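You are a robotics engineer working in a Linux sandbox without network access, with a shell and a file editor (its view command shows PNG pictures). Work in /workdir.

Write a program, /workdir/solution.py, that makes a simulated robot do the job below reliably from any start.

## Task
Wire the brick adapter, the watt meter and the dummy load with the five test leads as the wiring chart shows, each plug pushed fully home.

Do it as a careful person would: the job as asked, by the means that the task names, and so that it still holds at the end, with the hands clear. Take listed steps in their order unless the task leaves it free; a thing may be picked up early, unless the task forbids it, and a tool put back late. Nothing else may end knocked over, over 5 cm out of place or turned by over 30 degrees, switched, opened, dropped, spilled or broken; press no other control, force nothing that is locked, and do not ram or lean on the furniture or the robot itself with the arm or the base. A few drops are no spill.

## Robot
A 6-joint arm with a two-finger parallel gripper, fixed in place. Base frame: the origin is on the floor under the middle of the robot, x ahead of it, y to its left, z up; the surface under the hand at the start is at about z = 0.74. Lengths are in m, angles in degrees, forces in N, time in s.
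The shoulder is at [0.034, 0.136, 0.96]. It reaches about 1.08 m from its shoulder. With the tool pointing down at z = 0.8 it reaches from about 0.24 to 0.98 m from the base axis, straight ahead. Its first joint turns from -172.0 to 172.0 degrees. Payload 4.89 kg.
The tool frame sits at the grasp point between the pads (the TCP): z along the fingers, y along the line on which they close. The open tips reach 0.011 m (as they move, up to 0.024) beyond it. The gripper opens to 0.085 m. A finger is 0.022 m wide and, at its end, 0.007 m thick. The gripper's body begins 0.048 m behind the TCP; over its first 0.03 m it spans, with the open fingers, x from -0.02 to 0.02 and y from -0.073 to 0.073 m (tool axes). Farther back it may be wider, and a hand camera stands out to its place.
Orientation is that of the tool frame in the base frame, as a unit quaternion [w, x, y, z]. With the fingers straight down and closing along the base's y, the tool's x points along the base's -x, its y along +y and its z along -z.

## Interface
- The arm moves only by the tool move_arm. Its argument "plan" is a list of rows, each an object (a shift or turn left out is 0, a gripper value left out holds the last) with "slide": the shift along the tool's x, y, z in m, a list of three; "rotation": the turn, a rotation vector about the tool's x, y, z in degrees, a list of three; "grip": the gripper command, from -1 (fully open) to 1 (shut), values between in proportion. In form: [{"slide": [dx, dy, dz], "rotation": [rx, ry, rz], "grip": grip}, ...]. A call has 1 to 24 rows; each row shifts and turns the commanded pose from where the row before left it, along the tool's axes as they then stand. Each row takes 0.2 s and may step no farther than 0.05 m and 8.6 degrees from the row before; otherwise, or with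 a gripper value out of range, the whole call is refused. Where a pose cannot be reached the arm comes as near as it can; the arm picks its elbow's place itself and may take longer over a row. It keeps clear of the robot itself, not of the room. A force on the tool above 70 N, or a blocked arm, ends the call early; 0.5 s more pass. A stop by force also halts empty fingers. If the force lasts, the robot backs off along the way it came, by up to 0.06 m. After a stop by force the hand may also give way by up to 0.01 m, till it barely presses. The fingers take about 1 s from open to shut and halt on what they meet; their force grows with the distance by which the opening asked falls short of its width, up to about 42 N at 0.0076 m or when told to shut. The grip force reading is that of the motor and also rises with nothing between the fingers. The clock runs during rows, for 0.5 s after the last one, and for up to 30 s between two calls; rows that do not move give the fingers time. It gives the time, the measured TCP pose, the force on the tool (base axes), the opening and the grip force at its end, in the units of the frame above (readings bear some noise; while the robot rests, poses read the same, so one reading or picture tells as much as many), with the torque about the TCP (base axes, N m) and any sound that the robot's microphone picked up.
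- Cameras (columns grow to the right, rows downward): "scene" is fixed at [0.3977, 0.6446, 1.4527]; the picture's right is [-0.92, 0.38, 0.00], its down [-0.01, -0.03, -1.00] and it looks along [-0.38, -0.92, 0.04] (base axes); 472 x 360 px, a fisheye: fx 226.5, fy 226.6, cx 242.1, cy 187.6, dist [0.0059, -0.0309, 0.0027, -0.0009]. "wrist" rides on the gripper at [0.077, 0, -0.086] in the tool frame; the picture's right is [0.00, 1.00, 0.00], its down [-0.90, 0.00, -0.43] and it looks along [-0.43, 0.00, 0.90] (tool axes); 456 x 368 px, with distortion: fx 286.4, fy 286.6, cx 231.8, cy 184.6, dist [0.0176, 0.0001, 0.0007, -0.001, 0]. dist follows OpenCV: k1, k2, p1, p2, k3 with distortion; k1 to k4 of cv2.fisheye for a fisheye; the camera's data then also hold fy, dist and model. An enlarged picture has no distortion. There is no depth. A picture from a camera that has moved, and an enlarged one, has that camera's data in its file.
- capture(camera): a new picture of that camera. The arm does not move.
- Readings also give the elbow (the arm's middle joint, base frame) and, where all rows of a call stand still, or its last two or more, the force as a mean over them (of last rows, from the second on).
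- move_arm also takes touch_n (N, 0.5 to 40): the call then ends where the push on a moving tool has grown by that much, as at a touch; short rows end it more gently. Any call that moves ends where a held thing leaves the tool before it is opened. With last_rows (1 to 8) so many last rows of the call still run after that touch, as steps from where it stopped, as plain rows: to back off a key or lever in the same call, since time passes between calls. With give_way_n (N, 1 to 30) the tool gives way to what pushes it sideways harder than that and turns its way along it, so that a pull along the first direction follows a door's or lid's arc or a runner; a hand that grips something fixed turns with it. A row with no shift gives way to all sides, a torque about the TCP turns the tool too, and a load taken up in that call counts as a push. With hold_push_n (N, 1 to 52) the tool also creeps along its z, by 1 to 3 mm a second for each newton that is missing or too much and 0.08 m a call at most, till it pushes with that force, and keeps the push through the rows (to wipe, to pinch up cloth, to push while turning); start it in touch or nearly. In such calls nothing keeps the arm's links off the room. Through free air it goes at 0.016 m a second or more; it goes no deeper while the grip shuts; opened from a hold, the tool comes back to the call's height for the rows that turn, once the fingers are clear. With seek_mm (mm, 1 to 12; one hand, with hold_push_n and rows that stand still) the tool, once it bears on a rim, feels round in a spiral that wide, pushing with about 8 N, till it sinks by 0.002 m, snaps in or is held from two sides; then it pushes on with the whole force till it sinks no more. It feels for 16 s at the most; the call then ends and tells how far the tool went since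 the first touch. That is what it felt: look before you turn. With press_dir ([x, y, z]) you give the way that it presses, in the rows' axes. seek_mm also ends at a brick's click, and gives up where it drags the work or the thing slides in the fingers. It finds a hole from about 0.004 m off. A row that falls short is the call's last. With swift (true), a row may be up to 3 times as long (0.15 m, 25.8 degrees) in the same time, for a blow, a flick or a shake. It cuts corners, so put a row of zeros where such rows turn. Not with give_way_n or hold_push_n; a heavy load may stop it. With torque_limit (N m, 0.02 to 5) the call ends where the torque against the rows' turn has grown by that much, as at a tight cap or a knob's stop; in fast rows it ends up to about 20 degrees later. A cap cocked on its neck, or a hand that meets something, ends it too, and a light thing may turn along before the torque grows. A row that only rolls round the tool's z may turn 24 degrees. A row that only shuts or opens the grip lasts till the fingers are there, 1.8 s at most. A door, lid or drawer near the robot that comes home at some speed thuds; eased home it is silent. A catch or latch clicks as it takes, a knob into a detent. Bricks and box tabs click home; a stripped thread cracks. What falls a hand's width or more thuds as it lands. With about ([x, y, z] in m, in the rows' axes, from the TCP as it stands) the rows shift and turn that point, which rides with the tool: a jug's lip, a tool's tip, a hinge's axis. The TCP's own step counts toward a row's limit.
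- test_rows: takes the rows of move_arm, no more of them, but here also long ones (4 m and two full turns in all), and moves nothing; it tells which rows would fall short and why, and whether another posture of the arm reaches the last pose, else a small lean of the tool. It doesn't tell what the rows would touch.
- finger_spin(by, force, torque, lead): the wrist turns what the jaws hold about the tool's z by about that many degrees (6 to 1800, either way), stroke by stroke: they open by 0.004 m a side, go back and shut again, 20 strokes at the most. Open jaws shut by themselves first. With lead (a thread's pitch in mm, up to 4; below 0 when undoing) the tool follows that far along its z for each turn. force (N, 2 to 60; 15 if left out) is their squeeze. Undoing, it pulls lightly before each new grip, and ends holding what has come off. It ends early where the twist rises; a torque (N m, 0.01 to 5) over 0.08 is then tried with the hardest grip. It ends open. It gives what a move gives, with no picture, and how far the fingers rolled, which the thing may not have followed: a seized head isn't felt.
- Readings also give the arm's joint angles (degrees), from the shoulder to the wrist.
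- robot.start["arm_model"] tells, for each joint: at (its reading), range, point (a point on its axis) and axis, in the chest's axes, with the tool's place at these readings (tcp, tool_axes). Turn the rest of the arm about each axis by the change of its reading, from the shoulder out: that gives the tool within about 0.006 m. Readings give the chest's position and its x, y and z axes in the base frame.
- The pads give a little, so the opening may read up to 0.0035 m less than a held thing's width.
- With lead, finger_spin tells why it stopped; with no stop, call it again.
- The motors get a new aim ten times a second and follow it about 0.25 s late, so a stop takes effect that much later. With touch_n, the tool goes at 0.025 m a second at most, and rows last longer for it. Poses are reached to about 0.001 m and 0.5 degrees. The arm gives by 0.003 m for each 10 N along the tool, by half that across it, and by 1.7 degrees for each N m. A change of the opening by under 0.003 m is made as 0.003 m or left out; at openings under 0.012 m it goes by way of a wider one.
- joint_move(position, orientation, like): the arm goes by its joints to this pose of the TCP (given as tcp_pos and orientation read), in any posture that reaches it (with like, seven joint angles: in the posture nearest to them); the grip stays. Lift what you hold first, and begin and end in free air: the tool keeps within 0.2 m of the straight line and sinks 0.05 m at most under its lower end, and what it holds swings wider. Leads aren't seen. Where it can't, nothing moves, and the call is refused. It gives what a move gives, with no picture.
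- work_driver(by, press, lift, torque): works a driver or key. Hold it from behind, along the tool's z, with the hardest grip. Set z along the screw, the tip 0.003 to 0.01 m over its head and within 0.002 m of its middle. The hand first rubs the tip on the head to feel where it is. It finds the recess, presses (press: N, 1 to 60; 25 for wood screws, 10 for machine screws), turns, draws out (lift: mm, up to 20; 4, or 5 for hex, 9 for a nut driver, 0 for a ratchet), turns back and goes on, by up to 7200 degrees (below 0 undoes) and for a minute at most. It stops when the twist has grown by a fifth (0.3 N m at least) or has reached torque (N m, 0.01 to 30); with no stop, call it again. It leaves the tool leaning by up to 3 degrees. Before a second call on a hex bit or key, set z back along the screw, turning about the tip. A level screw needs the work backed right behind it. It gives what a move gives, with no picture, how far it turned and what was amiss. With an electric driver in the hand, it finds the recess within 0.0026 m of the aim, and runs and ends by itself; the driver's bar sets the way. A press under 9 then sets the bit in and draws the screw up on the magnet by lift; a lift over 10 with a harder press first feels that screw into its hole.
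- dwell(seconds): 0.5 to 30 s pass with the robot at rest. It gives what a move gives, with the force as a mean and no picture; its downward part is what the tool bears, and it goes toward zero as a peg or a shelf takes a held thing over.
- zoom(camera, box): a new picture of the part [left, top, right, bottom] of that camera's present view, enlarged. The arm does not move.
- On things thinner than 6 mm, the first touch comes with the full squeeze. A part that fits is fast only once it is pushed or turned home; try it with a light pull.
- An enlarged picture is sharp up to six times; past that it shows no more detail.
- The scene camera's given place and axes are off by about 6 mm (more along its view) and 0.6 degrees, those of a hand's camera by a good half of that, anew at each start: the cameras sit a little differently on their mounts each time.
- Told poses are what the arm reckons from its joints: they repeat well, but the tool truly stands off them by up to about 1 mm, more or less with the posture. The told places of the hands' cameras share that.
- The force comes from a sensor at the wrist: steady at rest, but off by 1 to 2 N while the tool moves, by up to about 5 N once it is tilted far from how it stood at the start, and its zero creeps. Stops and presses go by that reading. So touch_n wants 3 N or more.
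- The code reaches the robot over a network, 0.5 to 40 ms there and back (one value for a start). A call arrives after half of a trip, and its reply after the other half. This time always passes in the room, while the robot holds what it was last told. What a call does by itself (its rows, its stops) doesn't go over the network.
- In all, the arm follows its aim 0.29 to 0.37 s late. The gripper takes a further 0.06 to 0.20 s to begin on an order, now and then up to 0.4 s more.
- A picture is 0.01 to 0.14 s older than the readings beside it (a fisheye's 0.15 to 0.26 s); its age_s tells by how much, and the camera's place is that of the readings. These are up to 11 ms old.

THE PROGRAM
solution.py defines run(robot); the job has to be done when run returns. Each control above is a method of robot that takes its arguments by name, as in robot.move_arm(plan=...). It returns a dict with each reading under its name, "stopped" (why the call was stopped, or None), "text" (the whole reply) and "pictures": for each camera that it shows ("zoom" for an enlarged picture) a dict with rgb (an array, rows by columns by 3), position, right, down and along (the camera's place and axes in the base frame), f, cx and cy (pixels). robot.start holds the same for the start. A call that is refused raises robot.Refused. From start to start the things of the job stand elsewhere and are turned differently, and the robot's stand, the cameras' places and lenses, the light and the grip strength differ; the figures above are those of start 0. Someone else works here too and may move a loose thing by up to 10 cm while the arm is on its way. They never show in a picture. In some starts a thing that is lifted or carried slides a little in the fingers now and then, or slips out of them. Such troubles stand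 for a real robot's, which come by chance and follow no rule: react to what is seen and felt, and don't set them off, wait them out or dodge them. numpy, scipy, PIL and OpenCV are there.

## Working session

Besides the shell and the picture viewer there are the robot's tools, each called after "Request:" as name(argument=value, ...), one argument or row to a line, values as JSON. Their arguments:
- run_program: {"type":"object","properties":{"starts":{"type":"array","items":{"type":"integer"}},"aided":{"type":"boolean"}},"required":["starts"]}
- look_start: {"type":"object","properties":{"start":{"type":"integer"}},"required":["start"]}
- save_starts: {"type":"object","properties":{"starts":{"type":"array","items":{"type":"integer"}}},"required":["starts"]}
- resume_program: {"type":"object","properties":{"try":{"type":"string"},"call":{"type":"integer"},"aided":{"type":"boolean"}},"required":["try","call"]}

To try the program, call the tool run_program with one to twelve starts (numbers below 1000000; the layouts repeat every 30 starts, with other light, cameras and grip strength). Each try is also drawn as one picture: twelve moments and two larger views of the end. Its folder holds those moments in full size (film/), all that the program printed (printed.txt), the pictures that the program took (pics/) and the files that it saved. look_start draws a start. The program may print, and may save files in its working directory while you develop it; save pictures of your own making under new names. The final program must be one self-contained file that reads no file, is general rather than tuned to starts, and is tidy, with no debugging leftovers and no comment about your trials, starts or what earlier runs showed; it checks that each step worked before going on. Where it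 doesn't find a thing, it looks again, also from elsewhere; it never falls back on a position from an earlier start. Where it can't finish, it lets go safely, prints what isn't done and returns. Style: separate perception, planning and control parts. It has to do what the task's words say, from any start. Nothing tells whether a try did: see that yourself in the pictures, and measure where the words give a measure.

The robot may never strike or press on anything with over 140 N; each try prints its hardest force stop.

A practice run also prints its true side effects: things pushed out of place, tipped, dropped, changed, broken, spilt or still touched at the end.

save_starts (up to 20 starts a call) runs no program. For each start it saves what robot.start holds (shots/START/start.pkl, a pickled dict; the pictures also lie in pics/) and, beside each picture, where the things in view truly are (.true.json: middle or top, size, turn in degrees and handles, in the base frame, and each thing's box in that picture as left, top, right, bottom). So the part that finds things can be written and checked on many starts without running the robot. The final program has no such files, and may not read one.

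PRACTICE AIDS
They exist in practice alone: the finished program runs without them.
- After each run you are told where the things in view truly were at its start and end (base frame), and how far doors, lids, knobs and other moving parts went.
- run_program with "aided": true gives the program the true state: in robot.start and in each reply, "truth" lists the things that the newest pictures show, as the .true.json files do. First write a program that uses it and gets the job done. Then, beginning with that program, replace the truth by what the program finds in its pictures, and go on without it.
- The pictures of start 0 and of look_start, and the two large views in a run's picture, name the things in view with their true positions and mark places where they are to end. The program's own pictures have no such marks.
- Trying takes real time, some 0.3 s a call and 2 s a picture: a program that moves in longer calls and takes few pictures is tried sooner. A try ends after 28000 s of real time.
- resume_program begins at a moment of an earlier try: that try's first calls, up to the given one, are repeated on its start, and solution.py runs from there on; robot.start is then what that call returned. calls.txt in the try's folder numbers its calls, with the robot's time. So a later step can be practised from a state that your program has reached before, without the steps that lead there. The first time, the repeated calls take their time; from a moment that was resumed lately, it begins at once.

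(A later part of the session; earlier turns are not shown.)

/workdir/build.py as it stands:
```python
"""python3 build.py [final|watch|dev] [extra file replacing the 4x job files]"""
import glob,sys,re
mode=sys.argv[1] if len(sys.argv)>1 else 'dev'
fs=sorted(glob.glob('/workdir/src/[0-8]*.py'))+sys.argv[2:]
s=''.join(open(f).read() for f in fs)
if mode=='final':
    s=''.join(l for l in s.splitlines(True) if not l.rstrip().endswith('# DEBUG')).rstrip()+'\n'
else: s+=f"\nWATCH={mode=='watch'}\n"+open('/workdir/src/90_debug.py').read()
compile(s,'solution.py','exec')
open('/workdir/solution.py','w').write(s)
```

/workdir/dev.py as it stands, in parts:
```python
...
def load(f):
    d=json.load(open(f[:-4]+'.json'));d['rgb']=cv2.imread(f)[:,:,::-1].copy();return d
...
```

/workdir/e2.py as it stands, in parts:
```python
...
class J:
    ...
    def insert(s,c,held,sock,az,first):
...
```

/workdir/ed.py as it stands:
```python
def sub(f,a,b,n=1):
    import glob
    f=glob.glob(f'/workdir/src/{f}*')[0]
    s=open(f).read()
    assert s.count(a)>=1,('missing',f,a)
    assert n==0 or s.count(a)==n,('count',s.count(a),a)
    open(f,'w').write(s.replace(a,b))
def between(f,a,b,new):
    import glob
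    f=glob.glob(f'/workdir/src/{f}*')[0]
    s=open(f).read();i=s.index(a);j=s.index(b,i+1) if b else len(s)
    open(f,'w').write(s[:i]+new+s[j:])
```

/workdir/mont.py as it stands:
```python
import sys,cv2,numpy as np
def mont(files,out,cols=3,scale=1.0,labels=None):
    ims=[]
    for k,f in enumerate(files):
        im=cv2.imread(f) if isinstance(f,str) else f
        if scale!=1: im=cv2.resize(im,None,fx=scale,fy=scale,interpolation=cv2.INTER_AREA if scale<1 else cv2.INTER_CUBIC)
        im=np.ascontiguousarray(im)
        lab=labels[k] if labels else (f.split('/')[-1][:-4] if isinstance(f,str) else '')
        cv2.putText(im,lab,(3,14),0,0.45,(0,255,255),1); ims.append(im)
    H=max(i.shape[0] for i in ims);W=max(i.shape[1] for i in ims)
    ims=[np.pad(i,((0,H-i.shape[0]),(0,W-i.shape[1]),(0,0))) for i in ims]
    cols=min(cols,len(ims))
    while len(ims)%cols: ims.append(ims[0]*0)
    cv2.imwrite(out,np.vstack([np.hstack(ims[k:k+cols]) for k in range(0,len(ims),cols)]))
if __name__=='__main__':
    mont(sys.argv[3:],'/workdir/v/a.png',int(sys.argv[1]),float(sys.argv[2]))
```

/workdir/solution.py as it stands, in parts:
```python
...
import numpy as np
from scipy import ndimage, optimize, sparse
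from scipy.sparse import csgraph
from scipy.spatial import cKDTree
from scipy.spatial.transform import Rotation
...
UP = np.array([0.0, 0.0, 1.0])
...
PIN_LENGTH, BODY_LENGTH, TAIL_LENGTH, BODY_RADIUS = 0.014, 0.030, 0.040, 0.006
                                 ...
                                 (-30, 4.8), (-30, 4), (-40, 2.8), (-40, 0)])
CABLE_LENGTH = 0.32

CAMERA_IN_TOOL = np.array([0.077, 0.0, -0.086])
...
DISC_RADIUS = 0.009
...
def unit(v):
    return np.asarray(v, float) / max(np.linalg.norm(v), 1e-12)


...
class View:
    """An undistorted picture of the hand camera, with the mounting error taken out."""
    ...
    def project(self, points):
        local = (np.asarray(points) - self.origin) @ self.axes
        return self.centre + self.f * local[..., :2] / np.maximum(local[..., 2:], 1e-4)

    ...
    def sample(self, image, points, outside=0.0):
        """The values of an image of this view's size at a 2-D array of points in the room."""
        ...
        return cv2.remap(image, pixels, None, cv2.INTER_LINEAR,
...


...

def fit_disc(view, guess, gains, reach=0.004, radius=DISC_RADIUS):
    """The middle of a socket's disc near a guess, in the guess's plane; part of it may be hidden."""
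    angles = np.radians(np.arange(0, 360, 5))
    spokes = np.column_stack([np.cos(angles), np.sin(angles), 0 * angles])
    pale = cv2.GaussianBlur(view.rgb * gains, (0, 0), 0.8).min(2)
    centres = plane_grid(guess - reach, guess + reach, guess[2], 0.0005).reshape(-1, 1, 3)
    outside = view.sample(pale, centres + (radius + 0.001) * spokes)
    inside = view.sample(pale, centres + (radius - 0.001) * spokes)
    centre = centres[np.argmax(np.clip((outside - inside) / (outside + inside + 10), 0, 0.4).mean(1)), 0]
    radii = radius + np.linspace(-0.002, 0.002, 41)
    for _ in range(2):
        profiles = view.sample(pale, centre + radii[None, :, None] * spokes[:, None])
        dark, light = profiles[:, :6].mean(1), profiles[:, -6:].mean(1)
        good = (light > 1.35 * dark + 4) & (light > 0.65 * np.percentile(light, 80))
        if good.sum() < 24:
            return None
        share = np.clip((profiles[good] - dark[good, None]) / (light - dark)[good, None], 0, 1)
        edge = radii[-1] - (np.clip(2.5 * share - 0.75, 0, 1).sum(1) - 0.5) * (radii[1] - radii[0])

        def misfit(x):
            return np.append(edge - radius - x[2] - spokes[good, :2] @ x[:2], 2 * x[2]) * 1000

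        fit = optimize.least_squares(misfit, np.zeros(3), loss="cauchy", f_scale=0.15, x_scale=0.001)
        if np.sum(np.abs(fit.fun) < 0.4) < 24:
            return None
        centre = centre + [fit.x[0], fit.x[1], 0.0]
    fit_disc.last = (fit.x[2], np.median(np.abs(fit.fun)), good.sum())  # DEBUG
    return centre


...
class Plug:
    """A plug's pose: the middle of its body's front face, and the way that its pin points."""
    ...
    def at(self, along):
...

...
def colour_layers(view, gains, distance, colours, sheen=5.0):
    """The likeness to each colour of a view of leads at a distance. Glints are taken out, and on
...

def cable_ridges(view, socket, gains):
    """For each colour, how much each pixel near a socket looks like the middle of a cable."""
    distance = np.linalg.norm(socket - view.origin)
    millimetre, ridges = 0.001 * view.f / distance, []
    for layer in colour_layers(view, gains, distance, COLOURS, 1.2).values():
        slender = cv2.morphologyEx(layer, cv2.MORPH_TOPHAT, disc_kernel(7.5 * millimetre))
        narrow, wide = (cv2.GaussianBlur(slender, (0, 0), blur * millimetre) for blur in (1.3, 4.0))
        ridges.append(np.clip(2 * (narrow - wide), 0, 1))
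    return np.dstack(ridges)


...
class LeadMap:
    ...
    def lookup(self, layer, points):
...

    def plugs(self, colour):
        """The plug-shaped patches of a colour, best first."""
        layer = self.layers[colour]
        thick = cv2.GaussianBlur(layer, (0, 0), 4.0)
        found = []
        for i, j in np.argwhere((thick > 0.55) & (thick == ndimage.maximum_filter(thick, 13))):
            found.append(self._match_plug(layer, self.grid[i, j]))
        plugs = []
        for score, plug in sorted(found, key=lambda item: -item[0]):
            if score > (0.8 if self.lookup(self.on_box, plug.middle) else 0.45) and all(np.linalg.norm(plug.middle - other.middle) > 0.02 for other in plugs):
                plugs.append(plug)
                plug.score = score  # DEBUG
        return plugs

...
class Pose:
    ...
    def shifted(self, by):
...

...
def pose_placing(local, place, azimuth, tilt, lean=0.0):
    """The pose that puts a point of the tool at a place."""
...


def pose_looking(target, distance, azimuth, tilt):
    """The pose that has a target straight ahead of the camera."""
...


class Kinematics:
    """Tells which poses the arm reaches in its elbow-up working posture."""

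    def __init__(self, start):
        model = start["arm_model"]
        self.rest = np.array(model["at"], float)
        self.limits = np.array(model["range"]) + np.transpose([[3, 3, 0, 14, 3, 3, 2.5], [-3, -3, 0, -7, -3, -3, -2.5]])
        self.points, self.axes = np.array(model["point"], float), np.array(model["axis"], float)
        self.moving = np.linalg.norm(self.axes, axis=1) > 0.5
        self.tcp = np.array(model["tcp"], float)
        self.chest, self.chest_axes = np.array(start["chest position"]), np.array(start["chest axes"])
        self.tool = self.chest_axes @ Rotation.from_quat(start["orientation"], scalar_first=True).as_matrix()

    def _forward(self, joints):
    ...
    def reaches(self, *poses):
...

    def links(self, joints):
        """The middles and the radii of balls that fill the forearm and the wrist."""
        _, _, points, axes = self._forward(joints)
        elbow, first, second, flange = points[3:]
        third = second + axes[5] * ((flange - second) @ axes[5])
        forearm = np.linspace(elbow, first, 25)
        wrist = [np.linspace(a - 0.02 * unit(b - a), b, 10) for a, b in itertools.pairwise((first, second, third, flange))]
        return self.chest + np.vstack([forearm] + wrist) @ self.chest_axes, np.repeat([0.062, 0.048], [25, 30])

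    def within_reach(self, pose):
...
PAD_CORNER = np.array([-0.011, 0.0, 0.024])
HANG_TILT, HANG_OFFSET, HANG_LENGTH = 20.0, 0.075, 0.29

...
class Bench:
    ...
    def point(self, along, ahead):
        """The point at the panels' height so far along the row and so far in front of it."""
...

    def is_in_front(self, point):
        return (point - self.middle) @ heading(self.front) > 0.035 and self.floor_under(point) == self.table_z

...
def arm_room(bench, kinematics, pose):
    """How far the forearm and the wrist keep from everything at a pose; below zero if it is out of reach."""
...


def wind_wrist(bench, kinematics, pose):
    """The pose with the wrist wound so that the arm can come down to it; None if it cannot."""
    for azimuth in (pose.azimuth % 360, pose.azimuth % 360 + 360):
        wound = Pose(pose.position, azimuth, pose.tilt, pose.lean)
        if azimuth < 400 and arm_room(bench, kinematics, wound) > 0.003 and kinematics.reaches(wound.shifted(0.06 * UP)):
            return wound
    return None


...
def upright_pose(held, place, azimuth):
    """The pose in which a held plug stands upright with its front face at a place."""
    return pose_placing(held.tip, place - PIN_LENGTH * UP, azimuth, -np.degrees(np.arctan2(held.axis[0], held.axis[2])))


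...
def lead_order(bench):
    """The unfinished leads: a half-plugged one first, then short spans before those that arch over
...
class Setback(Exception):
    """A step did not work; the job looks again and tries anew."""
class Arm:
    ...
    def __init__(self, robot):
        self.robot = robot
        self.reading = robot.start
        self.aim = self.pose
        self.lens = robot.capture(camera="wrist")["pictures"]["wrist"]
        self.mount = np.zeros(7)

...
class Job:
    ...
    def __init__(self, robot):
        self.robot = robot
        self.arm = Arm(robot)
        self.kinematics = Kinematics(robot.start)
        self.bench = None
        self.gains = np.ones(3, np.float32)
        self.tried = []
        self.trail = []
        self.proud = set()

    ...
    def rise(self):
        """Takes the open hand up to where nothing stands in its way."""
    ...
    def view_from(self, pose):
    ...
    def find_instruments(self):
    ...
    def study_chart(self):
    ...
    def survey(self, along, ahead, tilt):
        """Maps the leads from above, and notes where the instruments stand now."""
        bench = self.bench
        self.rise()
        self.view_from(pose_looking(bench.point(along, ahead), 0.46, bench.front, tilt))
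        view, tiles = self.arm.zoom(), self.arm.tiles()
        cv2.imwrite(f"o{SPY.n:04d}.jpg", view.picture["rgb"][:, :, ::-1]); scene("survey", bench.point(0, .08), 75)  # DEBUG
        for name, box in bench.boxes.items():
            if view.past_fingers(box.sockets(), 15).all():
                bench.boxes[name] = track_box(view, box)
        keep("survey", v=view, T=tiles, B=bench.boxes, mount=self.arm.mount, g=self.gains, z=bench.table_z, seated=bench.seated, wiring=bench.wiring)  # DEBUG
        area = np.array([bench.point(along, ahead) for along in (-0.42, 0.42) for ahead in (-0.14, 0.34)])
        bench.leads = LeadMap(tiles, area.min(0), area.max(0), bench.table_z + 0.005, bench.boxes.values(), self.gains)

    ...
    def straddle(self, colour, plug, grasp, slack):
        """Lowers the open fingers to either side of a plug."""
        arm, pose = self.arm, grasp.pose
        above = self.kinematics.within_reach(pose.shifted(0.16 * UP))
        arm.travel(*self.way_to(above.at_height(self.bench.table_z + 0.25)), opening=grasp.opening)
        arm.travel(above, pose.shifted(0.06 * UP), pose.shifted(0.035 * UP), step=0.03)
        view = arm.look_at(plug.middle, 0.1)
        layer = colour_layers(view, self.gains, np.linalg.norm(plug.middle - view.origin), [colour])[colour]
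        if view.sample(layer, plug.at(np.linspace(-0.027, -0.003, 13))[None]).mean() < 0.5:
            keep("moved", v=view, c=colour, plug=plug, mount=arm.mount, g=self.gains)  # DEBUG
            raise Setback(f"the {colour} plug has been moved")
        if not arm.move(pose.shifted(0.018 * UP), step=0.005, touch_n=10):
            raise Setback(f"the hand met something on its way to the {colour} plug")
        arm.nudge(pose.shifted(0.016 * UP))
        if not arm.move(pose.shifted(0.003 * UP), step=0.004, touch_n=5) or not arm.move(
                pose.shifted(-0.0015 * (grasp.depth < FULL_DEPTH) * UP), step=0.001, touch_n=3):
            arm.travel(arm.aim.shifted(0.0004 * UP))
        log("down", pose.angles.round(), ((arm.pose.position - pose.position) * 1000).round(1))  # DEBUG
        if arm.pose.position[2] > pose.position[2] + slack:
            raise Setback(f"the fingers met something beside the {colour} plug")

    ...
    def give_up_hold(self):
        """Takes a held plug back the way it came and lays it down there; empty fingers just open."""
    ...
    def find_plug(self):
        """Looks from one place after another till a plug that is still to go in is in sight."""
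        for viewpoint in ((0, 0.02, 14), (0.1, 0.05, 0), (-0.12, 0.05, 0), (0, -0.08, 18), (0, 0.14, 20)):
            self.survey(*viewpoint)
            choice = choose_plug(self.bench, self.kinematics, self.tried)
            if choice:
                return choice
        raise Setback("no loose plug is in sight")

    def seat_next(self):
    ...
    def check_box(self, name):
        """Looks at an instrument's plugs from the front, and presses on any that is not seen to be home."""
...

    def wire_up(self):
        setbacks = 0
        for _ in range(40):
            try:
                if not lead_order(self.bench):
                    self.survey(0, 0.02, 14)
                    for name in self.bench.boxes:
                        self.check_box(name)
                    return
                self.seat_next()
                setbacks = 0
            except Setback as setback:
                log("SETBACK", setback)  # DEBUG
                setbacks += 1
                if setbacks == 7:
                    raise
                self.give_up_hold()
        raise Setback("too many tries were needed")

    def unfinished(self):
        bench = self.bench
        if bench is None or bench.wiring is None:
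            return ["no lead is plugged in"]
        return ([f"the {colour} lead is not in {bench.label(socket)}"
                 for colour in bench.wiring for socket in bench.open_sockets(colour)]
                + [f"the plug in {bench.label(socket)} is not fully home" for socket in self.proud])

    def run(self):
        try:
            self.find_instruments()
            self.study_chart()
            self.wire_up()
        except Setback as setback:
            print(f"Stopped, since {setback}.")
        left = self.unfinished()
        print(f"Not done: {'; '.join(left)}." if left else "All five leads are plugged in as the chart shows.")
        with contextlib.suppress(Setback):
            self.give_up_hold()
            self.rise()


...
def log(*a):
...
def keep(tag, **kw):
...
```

```bash
cd /workdir && cat dev.py; cat ed.py; ls runs/018_start40 | grep moved; python3 - <<'E'
import pickle,cv2,numpy as np,glob,sys
sys.path.insert(0,'/workdir')
import solution as S
ims=[]
for f in sorted(glob.glob('runs/01[3-8]_*/k*_moved.pkl')):
    d=pickle.load(open(f,'rb')); v=S.View(d['v'],d['mount']); p=S.Plug(**d['plug']); c=d['c']
    layer=S.colour_layers(v,d['g'],np.linalg.norm(p.middle-v.origin),[c])[c]
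    pts=p.at(np.linspace(-0.027,-0.003,13))
    print(f,c,v.sample(layer,pts[None]).round(2))
    im=d['v']['rgb'][:,:,::-1].copy()
    for q in v.project(pts): cv2.circle(im,tuple(int(a) for a in q),1,(0,255,255),-1)
    ims.append(np.hstack([im,np.dstack([layer*255]*3).astype(np.uint8)]))
cv2.imwrite('v/a.png',cv2.resize(np.vstack(ims),None,fx=.6,fy=.6))
E
```

```text
import glob,json,sys,time,pickle,os,re
import numpy as np,cv2
sys.path.insert(0,'/workdir')
from mont import mont
np.set_printoptions(precision=4,suppress=True,linewidth=170)
for _f in sorted(glob.glob('/workdir/src/[0-8]*.py')): exec(compile(open(_f).read(),_f,'exec'))
def load(f):
    d=json.load(open(f[:-4]+'.json'));d['rgb']=cv2.imread(f)[:,:,::-1].copy();return d
def zooms(run): return sorted(glob.glob(f'/workdir/runs/{run}/pics/*zoom.png'),key=lambda f:int(os.path.basename(f).split('_')[0]))
def K(run,tag): return [(os.path.basename(f)[1:5],pickle.load(open(f,'rb'))) for f in sorted(glob.glob(f'/workdir/runs/{run}/k*_{tag}.pkl'))]
def bgr(v): return np.ascontiguousarray(np.asarray(v.rgb if hasattr(v,'rgb') else v['rgb'])[:,:,::-1]).astype(np.uint8)
def dots(im,px,col=(0,255,255)):
    for p in np.reshape(px,(-1,2)): cv2.circle(im,tuple(int(round(x*8)) for x in p),8,col,-1,cv2.LINE_AA,3)
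    return im
def unbox(B): return {n:Box([m for m in BOX_MODELS if m.name==n][0],b['origin'],b['yaw']) for n,b in B.items()}
def unplug(d): return Plug(d['face'],d['axis'])
def log(*a): print(*a)
def kin_of(run): return Kinematics(pickle.load(open(f'/workdir/shots/{int(run.split("start")[1])%30}/start.pkl','rb')))
def bench_of(d):
    b=Bench(unbox(d['B']),d['z'],d['wiring'],dict(d['seated']));b.wiring={c:tuple(tuple(s) for s in w) for c,w in b.wiring.items()}
    T=[View(p,d['mount']) for p in d['T']];area=np.array([b.point(a,c) for a in (-.42,.42) for c in (-.14,.34)])
    b.leads=LeadMap(T,area.min(0),area.max(0),d['z']+.005,b.boxes.values(),d['g']);return b
HELD=Plug(np.array([.0073,0,.037]),unit([.64,0,.77]))
def zoom_of(run):
    """call number -> picture file"""
    calls=[int(l.split()[0]) for l in open(f'/workdir/runs/{run}/calls.txt') if l.split()[-1]=='zoom']
    return dict(zip(calls,zooms(run)))
def socket_views(run):
    """per insertion: list of (n, View), place, gains, colour"""
    Z=zoom_of(run);out=[];cur=[]
    ev=sorted([(int(n),'h',d) for n,d in K(run,'hand')]+[(int(n),'s',d) for n,d in K(run,'seated')]+[(int(n),'v',0) for n,d in K(run,'stereo')],key=lambda e:e[0])
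    for n,k,d in ev:
        if k=='h' and n+1 in Z: cur.append((n+1,View(load(Z[n+1]),d['mount'])))
        elif k=='s' and cur: out.append((cur,d['S'],d['g'],d['c']));cur=[]
        else: cur=[]
    return out
def sub(f,a,b,n=1):
    import glob
    f=glob.glob(f'/workdir/src/{f}*')[0]
    s=open(f).read()
    assert s.count(a)>=1,('missing',f,a)
    assert n==0 or s.count(a)==n,('count',s.count(a),a)
    open(f,'w').write(s.replace(a,b))
def between(f,a,b,new):
    import glob
    f=glob.glob(f'/workdir/src/{f}*')[0]
    s=open(f).read();i=s.index(a);j=s.index(b,i+1) if b else len(s)
    open(f,'w').write(s[:i]+new+s[j:])
k0304_moved.pkl
runs/018_start40/k0304_moved.pkl black [[0.84 0.71 0.61 0.3  0.09 0.07 0.04 0.   0.   0.   0.18 0.42 0.62]]
```

View /workdir/v/a.png

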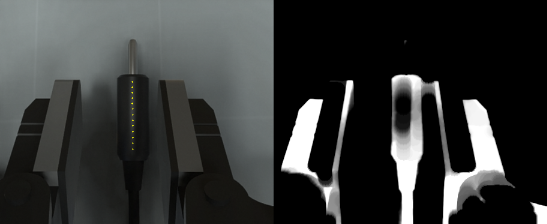

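```bash
cd /workdir && rm -rf runs/00*/pics runs/01[0-3]*/pics 2>/dev/null; python3 - <<'E'
from ed import *
sub('00','from scipy import ndimage, optimize, sparse\nfrom scipy.sparse import csgraph\n','from scipy import ndimage, optimize\n')
sub('00','CABLE_LENGTH = 0.32\n','')
sub('11','reach=0.004, radius=DISC_RADIUS):','reach=0.004):')
sub('11','(radius + 0.001)','(DISC_RADIUS + 0.001)')
sub('11','(radius - 0.001)','(DISC_RADIUS - 0.001)')
sub('11','radii = radius + np','radii = DISC_RADIUS + np')
sub('11','edge - radius - x[2]','edge - DISC_RADIUS - x[2]')
sub('12','''            if score > (0.8 if self.lookup(self.on_box, plug.middle) else 0.45) and all(np.linalg.norm(plug.middle - other.middle) > 0.02 for other in plugs):
''','''            needed = 0.8 if self.lookup(self.on_box, plug.middle) else 0.45
            if score > needed and all(np.linalg.norm(plug.middle - other.middle) > 0.02 for other in plugs):
''')
sub('12','''def cable_ridges(view''','''def plug_shows(view, plug, colour, gains):
    """Whether a plug's body, or at least a strip of it beside any sheen, is seen where it should be."""
    layer = colour_layers(view, gains, np.linalg.norm(plug.middle - view.origin), [colour])[colour]
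    strips = np.outer((-0.004, 0, 0.004), unit(np.cross(plug.axis, plug.middle - view.origin)))
    return view.sample(layer, plug.at(np.linspace(-0.027, -0.003, 13)) + strips[:, None]).mean(1).max() > 0.5


def cable_ridges(view''')
between('40','        layer = colour_layers(view, self.gains, np.linalg.norm(plug.middle','            keep("moved"','        if not plug_shows(view, plug, colour, self.gains):\n')
sub('20','''        wrist = [np.linspace(a - 0.02 * unit(b - a), b, 10) for a, b in itertools.pairwise((first, second, third, flange))]
''','''        wrist = [np.linspace(a - 0.02 * unit(b - a), b, 10)
                 for a, b in itertools.pairwise((first, second, third, flange))]
''')
sub('20','''        self.limits = np.array(model["range"]) + np.transpose([[3, 3, 0, 14, 3, 3, 2.5], [-3, -3, 0, -7, -3, -3, -2.5]])
''','''        self.limits = np.array(model["range"]) + np.transpose(self.MARGINS)
''')
sub('20','''working posture."""

''','''working posture."""

    MARGINS = (3, 3, 0, 14, 3, 3, 2.5), (-3, -3, 0, -7, -3, -3, -2.5)

''')
sub('21','''        if azimuth < 400 and arm_room(bench, kinematics, wound) > 0.003 and kinematics.reaches(wound.shifted(0.06 * UP)):
''','''        if (azimuth < 400 and arm_room(bench, kinematics, wound) > 0.003
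                and kinematics.reaches(wound.shifted(0.06 * UP))):
''')
sub('21','''    return pose_placing(held.tip, place - PIN_LENGTH * UP, azimuth, -np.degrees(np.arctan2(held.axis[0], held.axis[2])))
''','''    tilt = -np.degrees(np.arctan2(held.axis[0], held.axis[2]))
    return pose_placing(held.tip, place - PIN_LENGTH * UP, azimuth, tilt)
''')
sub('40','        self.robot = robot\n        self.arm','        self.arm')
between('40','    def wire_up(self):','    def unfinished','''    def take_step(self):
        """Does what is due next; True once nothing is left to do."""
        if self.bench is None:
            self.find_instruments()
        elif self.bench.wiring is None:
            self.study_chart()
        elif lead_order(self.bench):
            self.seat_next()
        else:
            self.survey(*VIEWPOINTS[0])
            for name in self.bench.boxes:
                self.check_box(name)
            return True
        return False

    def wire_up(self):
        setbacks = 0
        for _ in range(45):
            try:
                if self.take_step():
                    return
                setbacks = 0
            except Setback as setback:
                setbacks += 1
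                if setbacks == 7:
                    raise
                print(f"Trying again, since {setback}.")
                log("SETBACK", setback)  # DEBUG
                self.give_up_hold()
        raise Setback("too many tries were needed")

''')
sub('40','''            self.find_instruments()
            self.study_chart()
            self.wire_up()
''','''            self.wire_up()
''')
sub('40','''            self.give_up_hold()
            self.rise()

''','''            self.give_up_hold()
            self.rise()
            if self.bench:
                self.view_from(self.bench.overview(*VIEWPOINTS[0]))

''')
sub('40','for viewpoint in ((0, 0.02, 14), (0.1, 0.05, 0), (-0.12, 0.05, 0), (0, -0.08, 18), (0, 0.14, 20)):','for viewpoint in VIEWPOINTS:')
sub('40','self.view_from(pose_looking(bench.point(along, ahead), 0.46, bench.front, tilt))','self.view_from(bench.overview(along, ahead, tilt))')
sub('21','''HANG_TILT, HANG_OFFSET''','''VIEWPOINTS = (0, 0.02, 14), (0.1, 0.05, 0), (-0.12, 0.05, 0), (0, -0.08, 18), (0, 0.14, 20)
HANG_TILT, HANG_OFFSET''')
sub('21','''    def is_in_front(self''','''    def overview(self, along, ahead, tilt):
        """A pose from which the camera looks down at such a point and takes in the whole work."""
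        return pose_looking(self.point(along, ahead), 0.46, self.front, tilt)

    def is_in_front(self''')
E
python3 build.py final && awk 'length>120{print FILENAME": "FNR": "length}' solution.py; grep -nE "log\(|keep\(|SPY|WATCH|truth|\.last" solution.py; python3 - <<'E'
import ast,re,collections
s=open('/workdir/solution.py').read(); t=ast.parse(s)
words=collections.Counter(re.findall(r'\w+',s))
for n in ast.walk(t):
    if isinstance(n,(ast.FunctionDef,ast.ClassDef)):
        if words[n.name]<2: print('unused def',n.name)
    if isinstance(n,ast.FunctionDef):
        loads={x.id for x in ast.walk(n) if isinstance(x,ast.Name) and isinstance(x.ctx,ast.Load)}
        st={x.id for x in ast.walk(n) if isinstance(x,ast.Name) and isinstance(x.ctx,ast.Store)}|{a.arg for a in n.args.args}
        u=st-loads-{'_','self'}
        if u: print(n.name,u)
    if isinstance(n,(ast.Import,ast.ImportFrom)):
        for a in n.names:
            if words[(a.asname or a.name)]<2: print('unused import',a.name)
    if isinstance(n,ast.Attribute) and isinstance(n.ctx,ast.Store) and words[n.attr]<2: print('attr',n.attr)
for n in t.body:
    if isinstance(n,ast.Assign):
        for x in ast.walk(n.targets[0]):
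            if isinstance(x,ast.Name) and words[x.id]<2: print('const',x.id)
E
wc -l solution.py
```

```text
149:    log = np.log(np.asarray(rgb, np.float32) + 6.0)
321:    return cv2.GaussianBlur(np.log(view.sample(view.rgb.min(2), box.to_room(grid), 60.0) + 30), (0, 0), 1.0)
unused def __post_init__
1783 solution.py
```

Request:
run_program(
  starts=[120,121,122,123,124,125,126,127,128,129],
  aided=false,
)

```text
start 120: the program ran to its end; ended at 794 s after 763 calls; force stops 0; side effects: none; picture: runs/019_start120/film.png
truly, at the start (base frame, m): red test lead middle [0.65, 0.158, 0.743]; red banana plug middle [0.837, 0.169, 0.746], turned 93.0 degrees; red banana plug middle [0.463, 0.147, 0.746], turned 93.0 degrees; black test lead middle [0.697, 0.074, 0.743]; black banana plug middle [0.884, 0.069, 0.746], turned 88.0 degrees; black banana plug middle [0.51, 0.079, 0.746], turned 88.0 degrees; orange test lead middle [0.659, 0.234, 0.743]; orange banana plug middle [0.846, 0.243, 0.746], turned 93.0 degrees; orange banana plug middle [0.473, 0.226, 0.746], turned 93.0 degrees; blue test lead middle [0.77, 0.131, 0.743]; blue banana plug middle [0.957, 0.124, 0.746], turned 88.0 degrees; blue banana plug middle [0.583, 0.138, 0.746], turned 88.0 degrees; green test lead middle [0.82, 0.206, 0.743]; green banana plug middle [0.633, 0.192, 0.746], turned 94.0 degrees; dummy load middle [0.535, -0.031, 0.765], turned 179.0 degrees
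truly, at the end (base frame, m): red test lead middle [0.895, 0.003, 0.824]; red banana plug middle [0.8, 0.001, 0.801], turned 65.0 degrees; red banana plug middle [0.923, 0.007, 0.803], turned 102.0 degrees; black test lead middle [0.834, -0.042, 0.868]; black banana plug middle [0.888, 0.008, 0.803], turned 92.0 degrees; black banana plug middle [0.766, 0.009, 0.801], turned 47.0 degrees; orange test lead middle [0.625, -0.024, 0.856]; orange banana plug middle [0.732, 0.017, 0.801], turned 65.0 degrees; orange banana plug middle [0.501, 0.003, 0.803], turned 82.0 degrees; blue test lead middle [0.638, 0.018, 0.821]; blue banana plug middle [0.698, 0.026, 0.801], turned 154.0 degrees; blue banana plug middle [0.536, 0.002, 0.803], turned 102.0 degrees; green test lead middle [0.659, -0.009, 0.847]; green banana plug middle [0.571, 0.001, 0.803], turned 113.0 degrees; green banana plug middle [0.664, 0.034, 0.801], turned 38.0 degrees; watt meter middle [0.727, -0.004, 0.764], turned 167.0 degrees
Trying again, since the fingers met something beside the blue plug.
Trying again, since the fingers met something beside the blue plug.
All five leads are plugged in as the chart shows.

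start 121: the program ran to its end; ended at 707 s after 692 calls; force stops 0; side effects: none; picture: runs/019_start121/film.png
truly, at the start (base frame, m): red test lead middle [0.634, 0.16, 0.743]; red banana plug middle [0.821, 0.164, 0.746], turned 91.0 degrees; red banana plug middle [0.447, 0.156, 0.746], turned 91.0 degrees; black test lead middle [0.716, 0.084, 0.743]; black banana plug middle [0.903, 0.09, 0.746], turned 92.0 degrees; black banana plug middle [0.529, 0.079, 0.746], turned 92.0 degrees; orange test lead middle [0.785, 0.245, 0.743]; orange banana plug middle [0.972, 0.253, 0.746], turned 93.0 degrees; orange banana plug middle [0.598, 0.235, 0.746], turned 95.0 degrees; blue test lead middle [0.733, 0.143, 0.743]; blue banana plug middle [0.92, 0.152, 0.746], turned 93.0 degrees; blue banana plug middle [0.546, 0.134, 0.746], turned 93.0 degrees; green test lead middle [0.668, 0.233, 0.743]; green banana plug middle [0.855, 0.215, 0.746], turned 84.0 degrees; green banana plug middle [0.482, 0.251, 0.746], turned 84.0 degrees
truly, at the end (base frame, m): red test lead middle [0.893, -0.054, 0.843]; red banana plug middle [0.948, 0.012, 0.803], turned 74.0 degrees; red banana plug middle [0.809, -0.016, 0.801], turned 92.0 degrees; black test lead middle [0.856, -0.052, 0.852]; black banana plug middle [0.775, -0.013, 0.801], turned -118.0 degrees; black banana plug middle [0.913, 0.014, 0.803], turned 21.0 degrees; orange test lead middle [0.632, -0.027, 0.872]; orange banana plug middle [0.74, -0.01, 0.801], turned 106.0 degrees; orange banana plug middle [0.508, 0.002, 0.803], turned 89.0 degrees; blue test lead middle [0.649, -0.004, 0.827]; blue banana plug middle [0.705, -0.006, 0.801], turned 62.0 degrees; blue banana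 plug middle [0.543, 0.006, 0.803], turned 110.0 degrees; green test lead middle [0.577, -0.001, 0.833]; green banana plug middle [0.67, -0.003, 0.801], turned -110.0 degrees; green banana plug middle [0.577, 0.009, 0.803], turned -33.0 degrees; watt meter middle [0.738, -0.032, 0.764], turned 175.0 degrees
All five leads are plugged in as the chart shows.

start 122: the program ran to its end; ended at 797 s after 731 calls; force stops 0; side effects: none; picture: runs/019_start122/film.png
truly, at the start (base frame, m): red test lead middle [0.869, 0.254, 0.744]; red banana plug middle [0.683, 0.264, 0.746], turned 89.0 degrees; black test lead middle [0.803, 0.186, 0.743]; black banana plug middle [0.616, 0.182, 0.746], turned 91.0 degrees; orange test lead middle [0.819, 0.351, 0.743]; orange banana plug middle [0.632, 0.352, 0.746], turned 90.0 degrees; blue test lead middle [0.777, 0.236, 0.744]; blue banana plug middle [0.591, 0.254, 0.746], turned 80.0 degrees; green test lead middle [0.681, 0.241, 0.743]; green banana plug middle [0.86, 0.295, 0.746], turned 104.0 degrees; green banana plug middle [0.502, 0.189, 0.746], turned 104.0 degrees; wiring chart middle [0.722, -0.14, 0.873], turned 180.0 degrees; dummy load middle [0.597, 0.087, 0.765], turned 180.0 degrees
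truly, at the end (base frame, m): red test lead middle [0.94, 0.069, 0.881]; red banana plug middle [0.993, 0.108, 0.803], turned 97.0 degrees; red banana plug middle [0.858, 0.11, 0.801], turned 81.0 degrees; black test lead middle [0.861, 0.101, 0.825]; black banana plug middle [0.959, 0.102, 0.803], turned -49.0 degrees; black banana plug middle [0.824, 0.109, 0.801], turned 12.0 degrees; orange test lead middle [0.683, 0.08, 0.859]; orange banana plug middle [0.789, 0.109, 0.801], turned 112.0 degrees; orange banana plug middle [0.562, 0.12, 0.803], turned 73.0 degrees; blue test lead middle [0.705, 0.11, 0.827]; blue banana plug middle [0.754, 0.109, 0.801], turned 69.0 degrees; blue banana plug middle [0.597, 0.12, 0.803], turned 104.0 degrees; green test lead middle [0.716, 0.109, 0.82]; green banana plug middle [0.632, 0.12, 0.803], turned 68.0 degrees; green banana plug middle [0.719, 0.108, 0.801], turned 102.0 degrees; watt meter middle [0.789, 0.087, 0.764], turned -179.0 degrees
All five leads are plugged in as the chart shows.

start 123: the program ran to its end; ended at 713 s after 696 calls; force stops 0; side effects: none; picture: runs/019_start123/film.png
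truly, at the start (base frame, m): red test lead middle [0.768, 0.26, 0.743]; red banana plug middle [0.581, 0.26, 0.746], turned 90.0 degrees; black test lead middle [0.78, 0.188, 0.743]; orange test lead middle [0.689, 0.307, 0.743]; orange banana plug middle [0.875, 0.314, 0.746], turned 92.0 degrees; orange banana plug middle [0.502, 0.3, 0.746], turned 92.0 degrees; blue test lead middle [0.779, 0.224, 0.743]; green test lead middle [0.859, 0.299, 0.743]; green banana plug middle [0.672, 0.299, 0.746], turned 90.0 degrees
truly, at the end (base frame, m): red test lead middle [0.943, 0.09, 0.883]; red banana plug middle [0.994, 0.128, 0.803], turned 97.0 degrees; red banana plug middle [0.855, 0.12, 0.801], turned 107.0 degrees; black test lead middle [0.91, 0.086, 0.841]; black banana plug middle [0.959, 0.129, 0.803], turned 87.0 degrees; black banana plug middle [0.821, 0.115, 0.801], turned 114.0 degrees; orange test lead middle [0.68, 0.092, 0.875]; orange banana plug middle [0.786, 0.11, 0.801], turned 76.0 degrees; orange banana plug middle [0.56, 0.121, 0.803], turned 87.0 degrees; blue test lead middle [0.697, 0.119, 0.819]; blue banana plug middle [0.595, 0.118, 0.803], turned 73.0 degrees; blue banana plug middle [0.752, 0.104, 0.801], turned 112.0 degrees; green test lead middle [0.715, 0.109, 0.83]; green banana plug middle [0.63, 0.114, 0.803], turned 62.0 degrees; green banana plug middle [0.717, 0.099, 0.801], turned 71.0 degrees; watt meter middle [0.789, 0.088, 0.764], turned -171.0 degrees
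All five leads are plugged in as the chart shows.

start 124: the program ran to its end; ended at 729 s after 701 calls; force stops 0; side effects: none; picture: runs/019_start124/film.png
truly, at the start (base frame, m): red test lead middle [0.695, 0.27, 0.743]; red banana plug middle [0.881, 0.275, 0.746], turned 96.0 degrees; red banana plug middle [0.508, 0.279, 0.746], turned 86.0 degrees; black test lead middle [0.771, 0.19, 0.743]; black banana plug middle [0.958, 0.192, 0.746], turned 91.0 degrees; black banana plug middle [0.584, 0.188, 0.746], turned 91.0 degrees; orange test lead middle [0.755, 0.358, 0.743]; orange banana plug middle [0.942, 0.372, 0.746], turned 94.0 degrees; orange banana plug middle [0.569, 0.345, 0.746], turned 94.0 degrees; blue test lead middle [0.839, 0.226, 0.744]; blue banana plug middle [1.025, 0.24, 0.746], turned 92.0 degrees; blue banana plug middle [0.653, 0.232, 0.746], turned 78.0 degrees; green test lead middle [0.761, 0.235, 0.744]; green banana plug middle [0.944, 0.247, 0.746], turned 105.0 degrees; green banana plug middle [0.575, 0.248, 0.746], turned 89.0 degrees; dummy load middle [0.578, 0.09, 0.765], turned 179.0 degrees
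truly, at the end (base frame, m): red test lead middle [0.918, 0.063, 0.883]; red banana plug middle [0.973, 0.094, 0.803], turned 93.0 degrees; red banana plug middle [0.842, 0.111, 0.801], turned 80.0 degrees; black test lead middle [0.841, 0.099, 0.829]; black banana plug middle [0.807, 0.111, 0.801], turned 158.0 degrees; black banana plug middle [0.938, 0.095, 0.803], turned 166.0 degrees; orange test lead middle [0.663, 0.082, 0.833]; orange banana plug middle [0.772, 0.111, 0.801], turned 112.0 degrees; orange banana plug middle [0.544, 0.123, 0.803], turned 92.0 degrees; blue test lead middle [0.692, 0.114, 0.83]; blue banana plug middle [0.737, 0.111, 0.801], turned 23.0 degrees; blue banana plug middle [0.579, 0.123, 0.803], turned 146.0 degrees; green test lead middle [0.7, 0.11, 0.824]; green banana plug middle [0.614, 0.122, 0.803], turned 68.0 degrees; green banana plug middle [0.702, 0.111, 0.801], turned 101.0 degrees; watt meter middle [0.772, 0.089, 0.764], turned -180.0 degrees
All five leads are plugged in as the chart shows.

start 125: the program ran to its end; ended at 766 s after 741 calls; force stops 0; side effects: none; picture: runs/019_start125/film.png
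truly, at the start (base frame, m): red test lead middle [0.657, 0.143, 0.743]; red banana plug middle [0.844, 0.142, 0.746], turned 90.0 degrees; red banana plug middle [0.47, 0.143, 0.746], turned 90.0 degrees; black test lead middle [0.746, 0.086, 0.743]; black banana plug middle [0.932, 0.079, 0.746], turned 88.0 degrees; black banana plug middle [0.559, 0.092, 0.746], turned 88.0 degrees; orange test lead middle [0.808, 0.222, 0.743]; orange banana plug middle [0.993, 0.198, 0.746], turned 83.0 degrees; orange banana plug middle [0.622, 0.244, 0.746], turned 83.0 degrees; blue test lead middle [0.77, 0.152, 0.743]; blue banana plug middle [0.956, 0.163, 0.746], turned 93.0 degrees; blue banana plug middle [0.586, 0.125, 0.746], turned 105.0 degrees; green test lead middle [0.658, 0.239, 0.744]; green banana plug middle [0.832, 0.291, 0.746], turned 121.0 degrees; green banana plug middle [0.473, 0.24, 0.746], turned 86.0 degrees; dummy load middle [0.544, -0.009, 0.765], turned 173.0 degrees
truly, at the end (base frame, m): red test lead middle [0.874, -0.023, 0.865]; red banana plug middle [0.933, 0.02, 0.803], turned 67.0 degrees; red banana plug middle [0.801, 0.035, 0.801], turned 104.0 degrees; black test lead middle [0.864, 0.029, 0.829]; black banana plug middle [0.767, 0.029, 0.801], turned 66.0 degrees; black banana plug middle [0.897, 0.02, 0.803], turned 74.0 degrees; orange test lead middle [0.633, -0.001, 0.874]; orange banana plug middle [0.732, 0.024, 0.801], turned 110.0 degrees; orange banana plug middle [0.513, 0.028, 0.803], turned 85.0 degrees; blue test lead middle [0.655, 0.019, 0.828]; blue banana plug middle [0.698, 0.019, 0.801], turned 67.0 degrees; blue banana plug middle [0.548, 0.024, 0.803], turned 97.0 degrees; green test lead middle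 [0.665, 0.015, 0.823]; green banana plug middle [0.583, 0.02, 0.803], turned 72.0 degrees; green banana plug middle [0.663, 0.014, 0.801], turned 108.0 degrees; watt meter middle [0.735, 0.003, 0.764], turned -171.0 degrees
All five leads are plugged in as the chart shows.

start 126: the program ran to its end; ended at 701 s after 699 calls; force stops 0; side effects: none; picture: runs/019_start126/film.png
truly, at the start (base frame, m): red test lead middle [0.768, 0.26, 0.743]; red banana plug middle [0.955, 0.26, 0.746], turned 90.0 degrees; red banana plug middle [0.581, 0.26, 0.746], turned 90.0 degrees; black test lead middle [0.776, 0.192, 0.743]; black banana plug middle [0.963, 0.193, 0.746], turned 90.0 degrees; black banana plug middle [0.589, 0.191, 0.746], turned 90.0 degrees; orange test lead middle [0.814, 0.346, 0.743]; orange banana plug middle [1.001, 0.343, 0.746], turned 89.0 degrees; orange banana plug middle [0.627, 0.348, 0.746], turned 89.0 degrees; blue test lead middle [0.792, 0.224, 0.743]; blue banana plug middle [0.979, 0.224, 0.746], turned 90.0 degrees; blue banana plug middle [0.605, 0.224, 0.746], turned 90.0 degrees; green test lead middle [0.862, 0.308, 0.743]; green banana plug middle [1.049, 0.31, 0.746], turned 91.0 degrees; green banana plug middle [0.675, 0.307, 0.746], turned 91.0 degrees
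truly, at the end (base frame, m): red test lead middle [0.925, 0.069, 0.886]; red banana plug middle [0.975, 0.094, 0.803], turned 84.0 degrees; red banana plug middle [0.848, 0.111, 0.801], turned 107.0 degrees; black test lead middle [0.892, 0.067, 0.835]; black banana plug middle [0.94, 0.097, 0.803], turned 82.0 degrees; black banana plug middle [0.813, 0.107, 0.801], turned 113.0 degrees; orange test lead middle [0.666, 0.102, 0.83]; orange banana plug middle [0.779, 0.102, 0.801], turned 76.0 degrees; orange banana plug middle [0.543, 0.101, 0.803], turned 100.0 degrees; blue test lead middle [0.693, 0.088, 0.845]; blue banana plug middle [0.744, 0.097, 0.801], turned 110.0 degrees; blue banana plug middle [0.578, 0.099, 0.803], turned 91.0 degrees; green test lead middle [0.679, 0.055, 0.885]; green banana plug middle [0.709, 0.092, 0.801], turned 66.0 degrees; green banana plug middle [0.613, 0.097, 0.803], turned 78.0 degrees; watt meter middle [0.782, 0.08, 0.764], turned -172.0 degrees
All five leads are plugged in as the chart shows.

start 127: the program ran to its end; ended at 766 s after 717 calls; force stops 0; side effects: none; picture: runs/019_start127/film.png
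truly, at the start (base frame, m): red test lead middle [0.87, 0.287, 0.743]; red banana plug middle [0.684, 0.266, 0.746], turned 96.0 degrees; black test lead middle [0.854, 0.176, 0.743]; black banana plug middle [1.041, 0.183, 0.746], turned 93.0 degrees; black banana plug middle [0.669, 0.161, 0.746], turned 98.0 degrees; orange test lead middle [0.805, 0.346, 0.743]; orange banana plug middle [0.619, 0.333, 0.746], turned 94.0 degrees; blue test lead middle [0.699, 0.165, 0.743]; blue banana plug middle [0.513, 0.174, 0.746], turned 90.0 degrees; green test lead middle [0.772, 0.296, 0.743]; green banana plug middle [0.585, 0.288, 0.746], turned 92.0 degrees; dummy load middle [0.606, 0.064, 0.765], turned -178.0 degrees; wiring chart middle [0.832, -0.145, 0.873], turned 175.0 degrees; watt meter middle [0.787, 0.063, 0.764], turned 173.0 degrees
truly, at the end (base frame, m): red test lead middle [0.948, 0.054, 0.88]; red banana plug middle [0.994, 0.104, 0.803], turned 98.0 degrees; red banana plug middle [0.859, 0.076, 0.801], turned 92.0 degrees; black test lead middle [0.854, 0.083, 0.86]; black banana plug middle [0.825, 0.08, 0.801], turned 150.0 degrees; black banana plug middle [0.959, 0.104, 0.803], turned 43.0 degrees; orange test lead middle [0.692, 0.091, 0.828]; orange banana plug middle [0.79, 0.085, 0.801], turned 114.0 degrees; orange banana plug middle [0.569, 0.095, 0.803], turned 96.0 degrees; blue test lead middle [0.692, 0.048, 0.865]; blue banana plug middle [0.755, 0.089, 0.801], turned 104.0 degrees; blue banana plug middle [0.604, 0.097, 0.803], turned 45.0 degrees; green test lead middle [0.704, 0.045, 0.865]; green banana plug middle [0.721, 0.094, 0.801], turned 116.0 degrees; green banana plug middle [0.639, 0.098, 0.803], turned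 72.0 degrees; watt meter middle [0.787, 0.063, 0.764], turned 173.0 degrees
All five leads are plugged in as the chart shows.

start 128: the program ran to its end; ended at 759 s after 747 calls; force stops 0; side effects: none; picture: runs/019_start128/film.png
truly, at the start (base frame, m): red test lead middle [0.772, 0.209, 0.743]; red banana plug middle [0.959, 0.21, 0.746], turned 90.0 degrees; red banana plug middle [0.585, 0.208, 0.746], turned 90.0 degrees; black test lead middle [0.747, 0.142, 0.743]; black banana plug middle [0.934, 0.141, 0.746], turned 90.0 degrees; black banana plug middle [0.56, 0.143, 0.746], turned 90.0 degrees; orange test lead middle [0.788, 0.305, 0.743]; orange banana plug middle [0.974, 0.29, 0.746], turned 85.0 degrees; orange banana plug middle [0.601, 0.321, 0.746], turned 85.0 degrees; blue test lead middle [0.792, 0.174, 0.743]; blue banana plug middle [0.979, 0.174, 0.746], turned 90.0 degrees; blue banana plug middle [0.605, 0.174, 0.746], turned 90.0 degrees; green test lead middle [0.749, 0.26, 0.743]; green banana plug middle [0.935, 0.25, 0.746], turned 87.0 degrees; green banana plug middle [0.562, 0.271, 0.746], turned 87.0 degrees; wiring chart middle [0.779, -0.182, 0.873], turned -178.0 degrees
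truly, at the end (base frame, m): red test lead middle [0.809, 0.088, 0.793]; red banana plug middle [0.739, 0.238, 0.747], turned 10.0 degrees; red banana plug middle [0.85, 0.05, 0.801], turned 11.0 degrees; black test lead middle [0.903, 0.016, 0.846]; black banana plug middle [0.815, 0.051, 0.801], turned -71.0 degrees; black banana plug middle [0.949, 0.077, 0.803], turned 38.0 degrees; orange test lead middle [0.676, 0.028, 0.86]; orange banana plug middle [0.78, 0.052, 0.801], turned 111.0 degrees; orange banana plug middle [0.555, 0.07, 0.803], turned 85.0 degrees; blue test lead middle [0.701, 0.049, 0.837]; blue banana plug middle [0.745, 0.053, 0.801], turned 112.0 degrees; blue banana plug middle [0.59, 0.066, 0.803], turned 88.0 degrees; green test lead middle [0.712, 0.049, 0.825]; green banana plug middle [0.625, 0.061, 0.803], turned 114.0 degrees; green banana plug middle [0.71, 0.054, 0.801], turned 80.0 degrees; watt meter middle [0.779, 0.03, 0.764], turned 179.0 degrees
Trying again, since the arm did not get there: stopped in row 6: the held thing left the tool; the commanded pose is now the measured one.
Trying again, since no socket for the red lead is within reach.
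Trying again, since no socket for the red lead is within reach.
Trying again, since no socket for the red lead is within reach.
Trying again, since no socket for the red lead is within reach.
Trying again, since no socket for the red lead is within reach.
Trying again, since no socket for the red lead is within reach.
Stopped, since no socket for the red lead is within reach.
Not done: the red lead is not in 12 V of the brick adapter.

start 129: the program ran to its end; ended at 729 s after 691 calls; force stops 0; side effects: none; picture: runs/019_start129/film.png
truly, at the start (base frame, m): red test lead middle [0.653, 0.232, 0.743]; red banana plug middle [0.839, 0.226, 0.746], turned 88.0 degrees; red banana plug middle [0.466, 0.239, 0.746], turned 88.0 degrees; black test lead middle [0.73, 0.138, 0.743]; black banana plug middle [0.543, 0.138, 0.746], turned 90.0 degrees; orange test lead middle [0.853, 0.285, 0.743]; blue test lead middle [0.752, 0.19, 0.743]; blue banana plug middle [0.565, 0.187, 0.746], turned 91.0 degrees; green test lead middle [0.807, 0.258, 0.745]; green banana plug middle [0.631, 0.314, 0.747], turned 70.0 degrees; dummy load middle [0.533, 0.025, 0.765], turned -179.0 degrees; wiring chart middle [0.802, -0.176, 0.873], turned 175.0 degrees; watt meter middle [0.732, 0.037, 0.764], turned -172.0 degrees
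truly, at the end (base frame, m): red test lead middle [0.884, 0.035, 0.884]; red banana plug middle [0.939, 0.07, 0.803], turned 79.0 degrees; red banana plug middle [0.798, 0.069, 0.801], turned 106.0 degrees; black test lead middle [0.851, 0.033, 0.839]; black banana plug middle [0.904, 0.075, 0.803], turned 70.0 degrees; black banana plug middle [0.764, 0.064, 0.801], turned 113.0 degrees; orange test lead middle [0.623, 0.035, 0.872]; orange banana plug middle [0.729, 0.059, 0.801], turned 121.0 degrees; orange banana plug middle [0.497, 0.058, 0.803], turned 93.0 degrees; blue test lead middle [0.628, 0.02, 0.879]; blue banana plug middle [0.695, 0.054, 0.801], turned 111.0 degrees; blue banana plug middle [0.532, 0.058, 0.803], turned 82.0 degrees; green test lead middle [0.632, 0.011, 0.88]; green banana plug middle [0.66, 0.049, 0.801], turned 111.0 degrees; green banana plug middle [0.567, 0.059, 0.803], turned 71.0 degrees; watt meter middle [0.732, 0.037, 0.764], turned -172.0 degrees
All five leads are plugged in as the chart shows.
```

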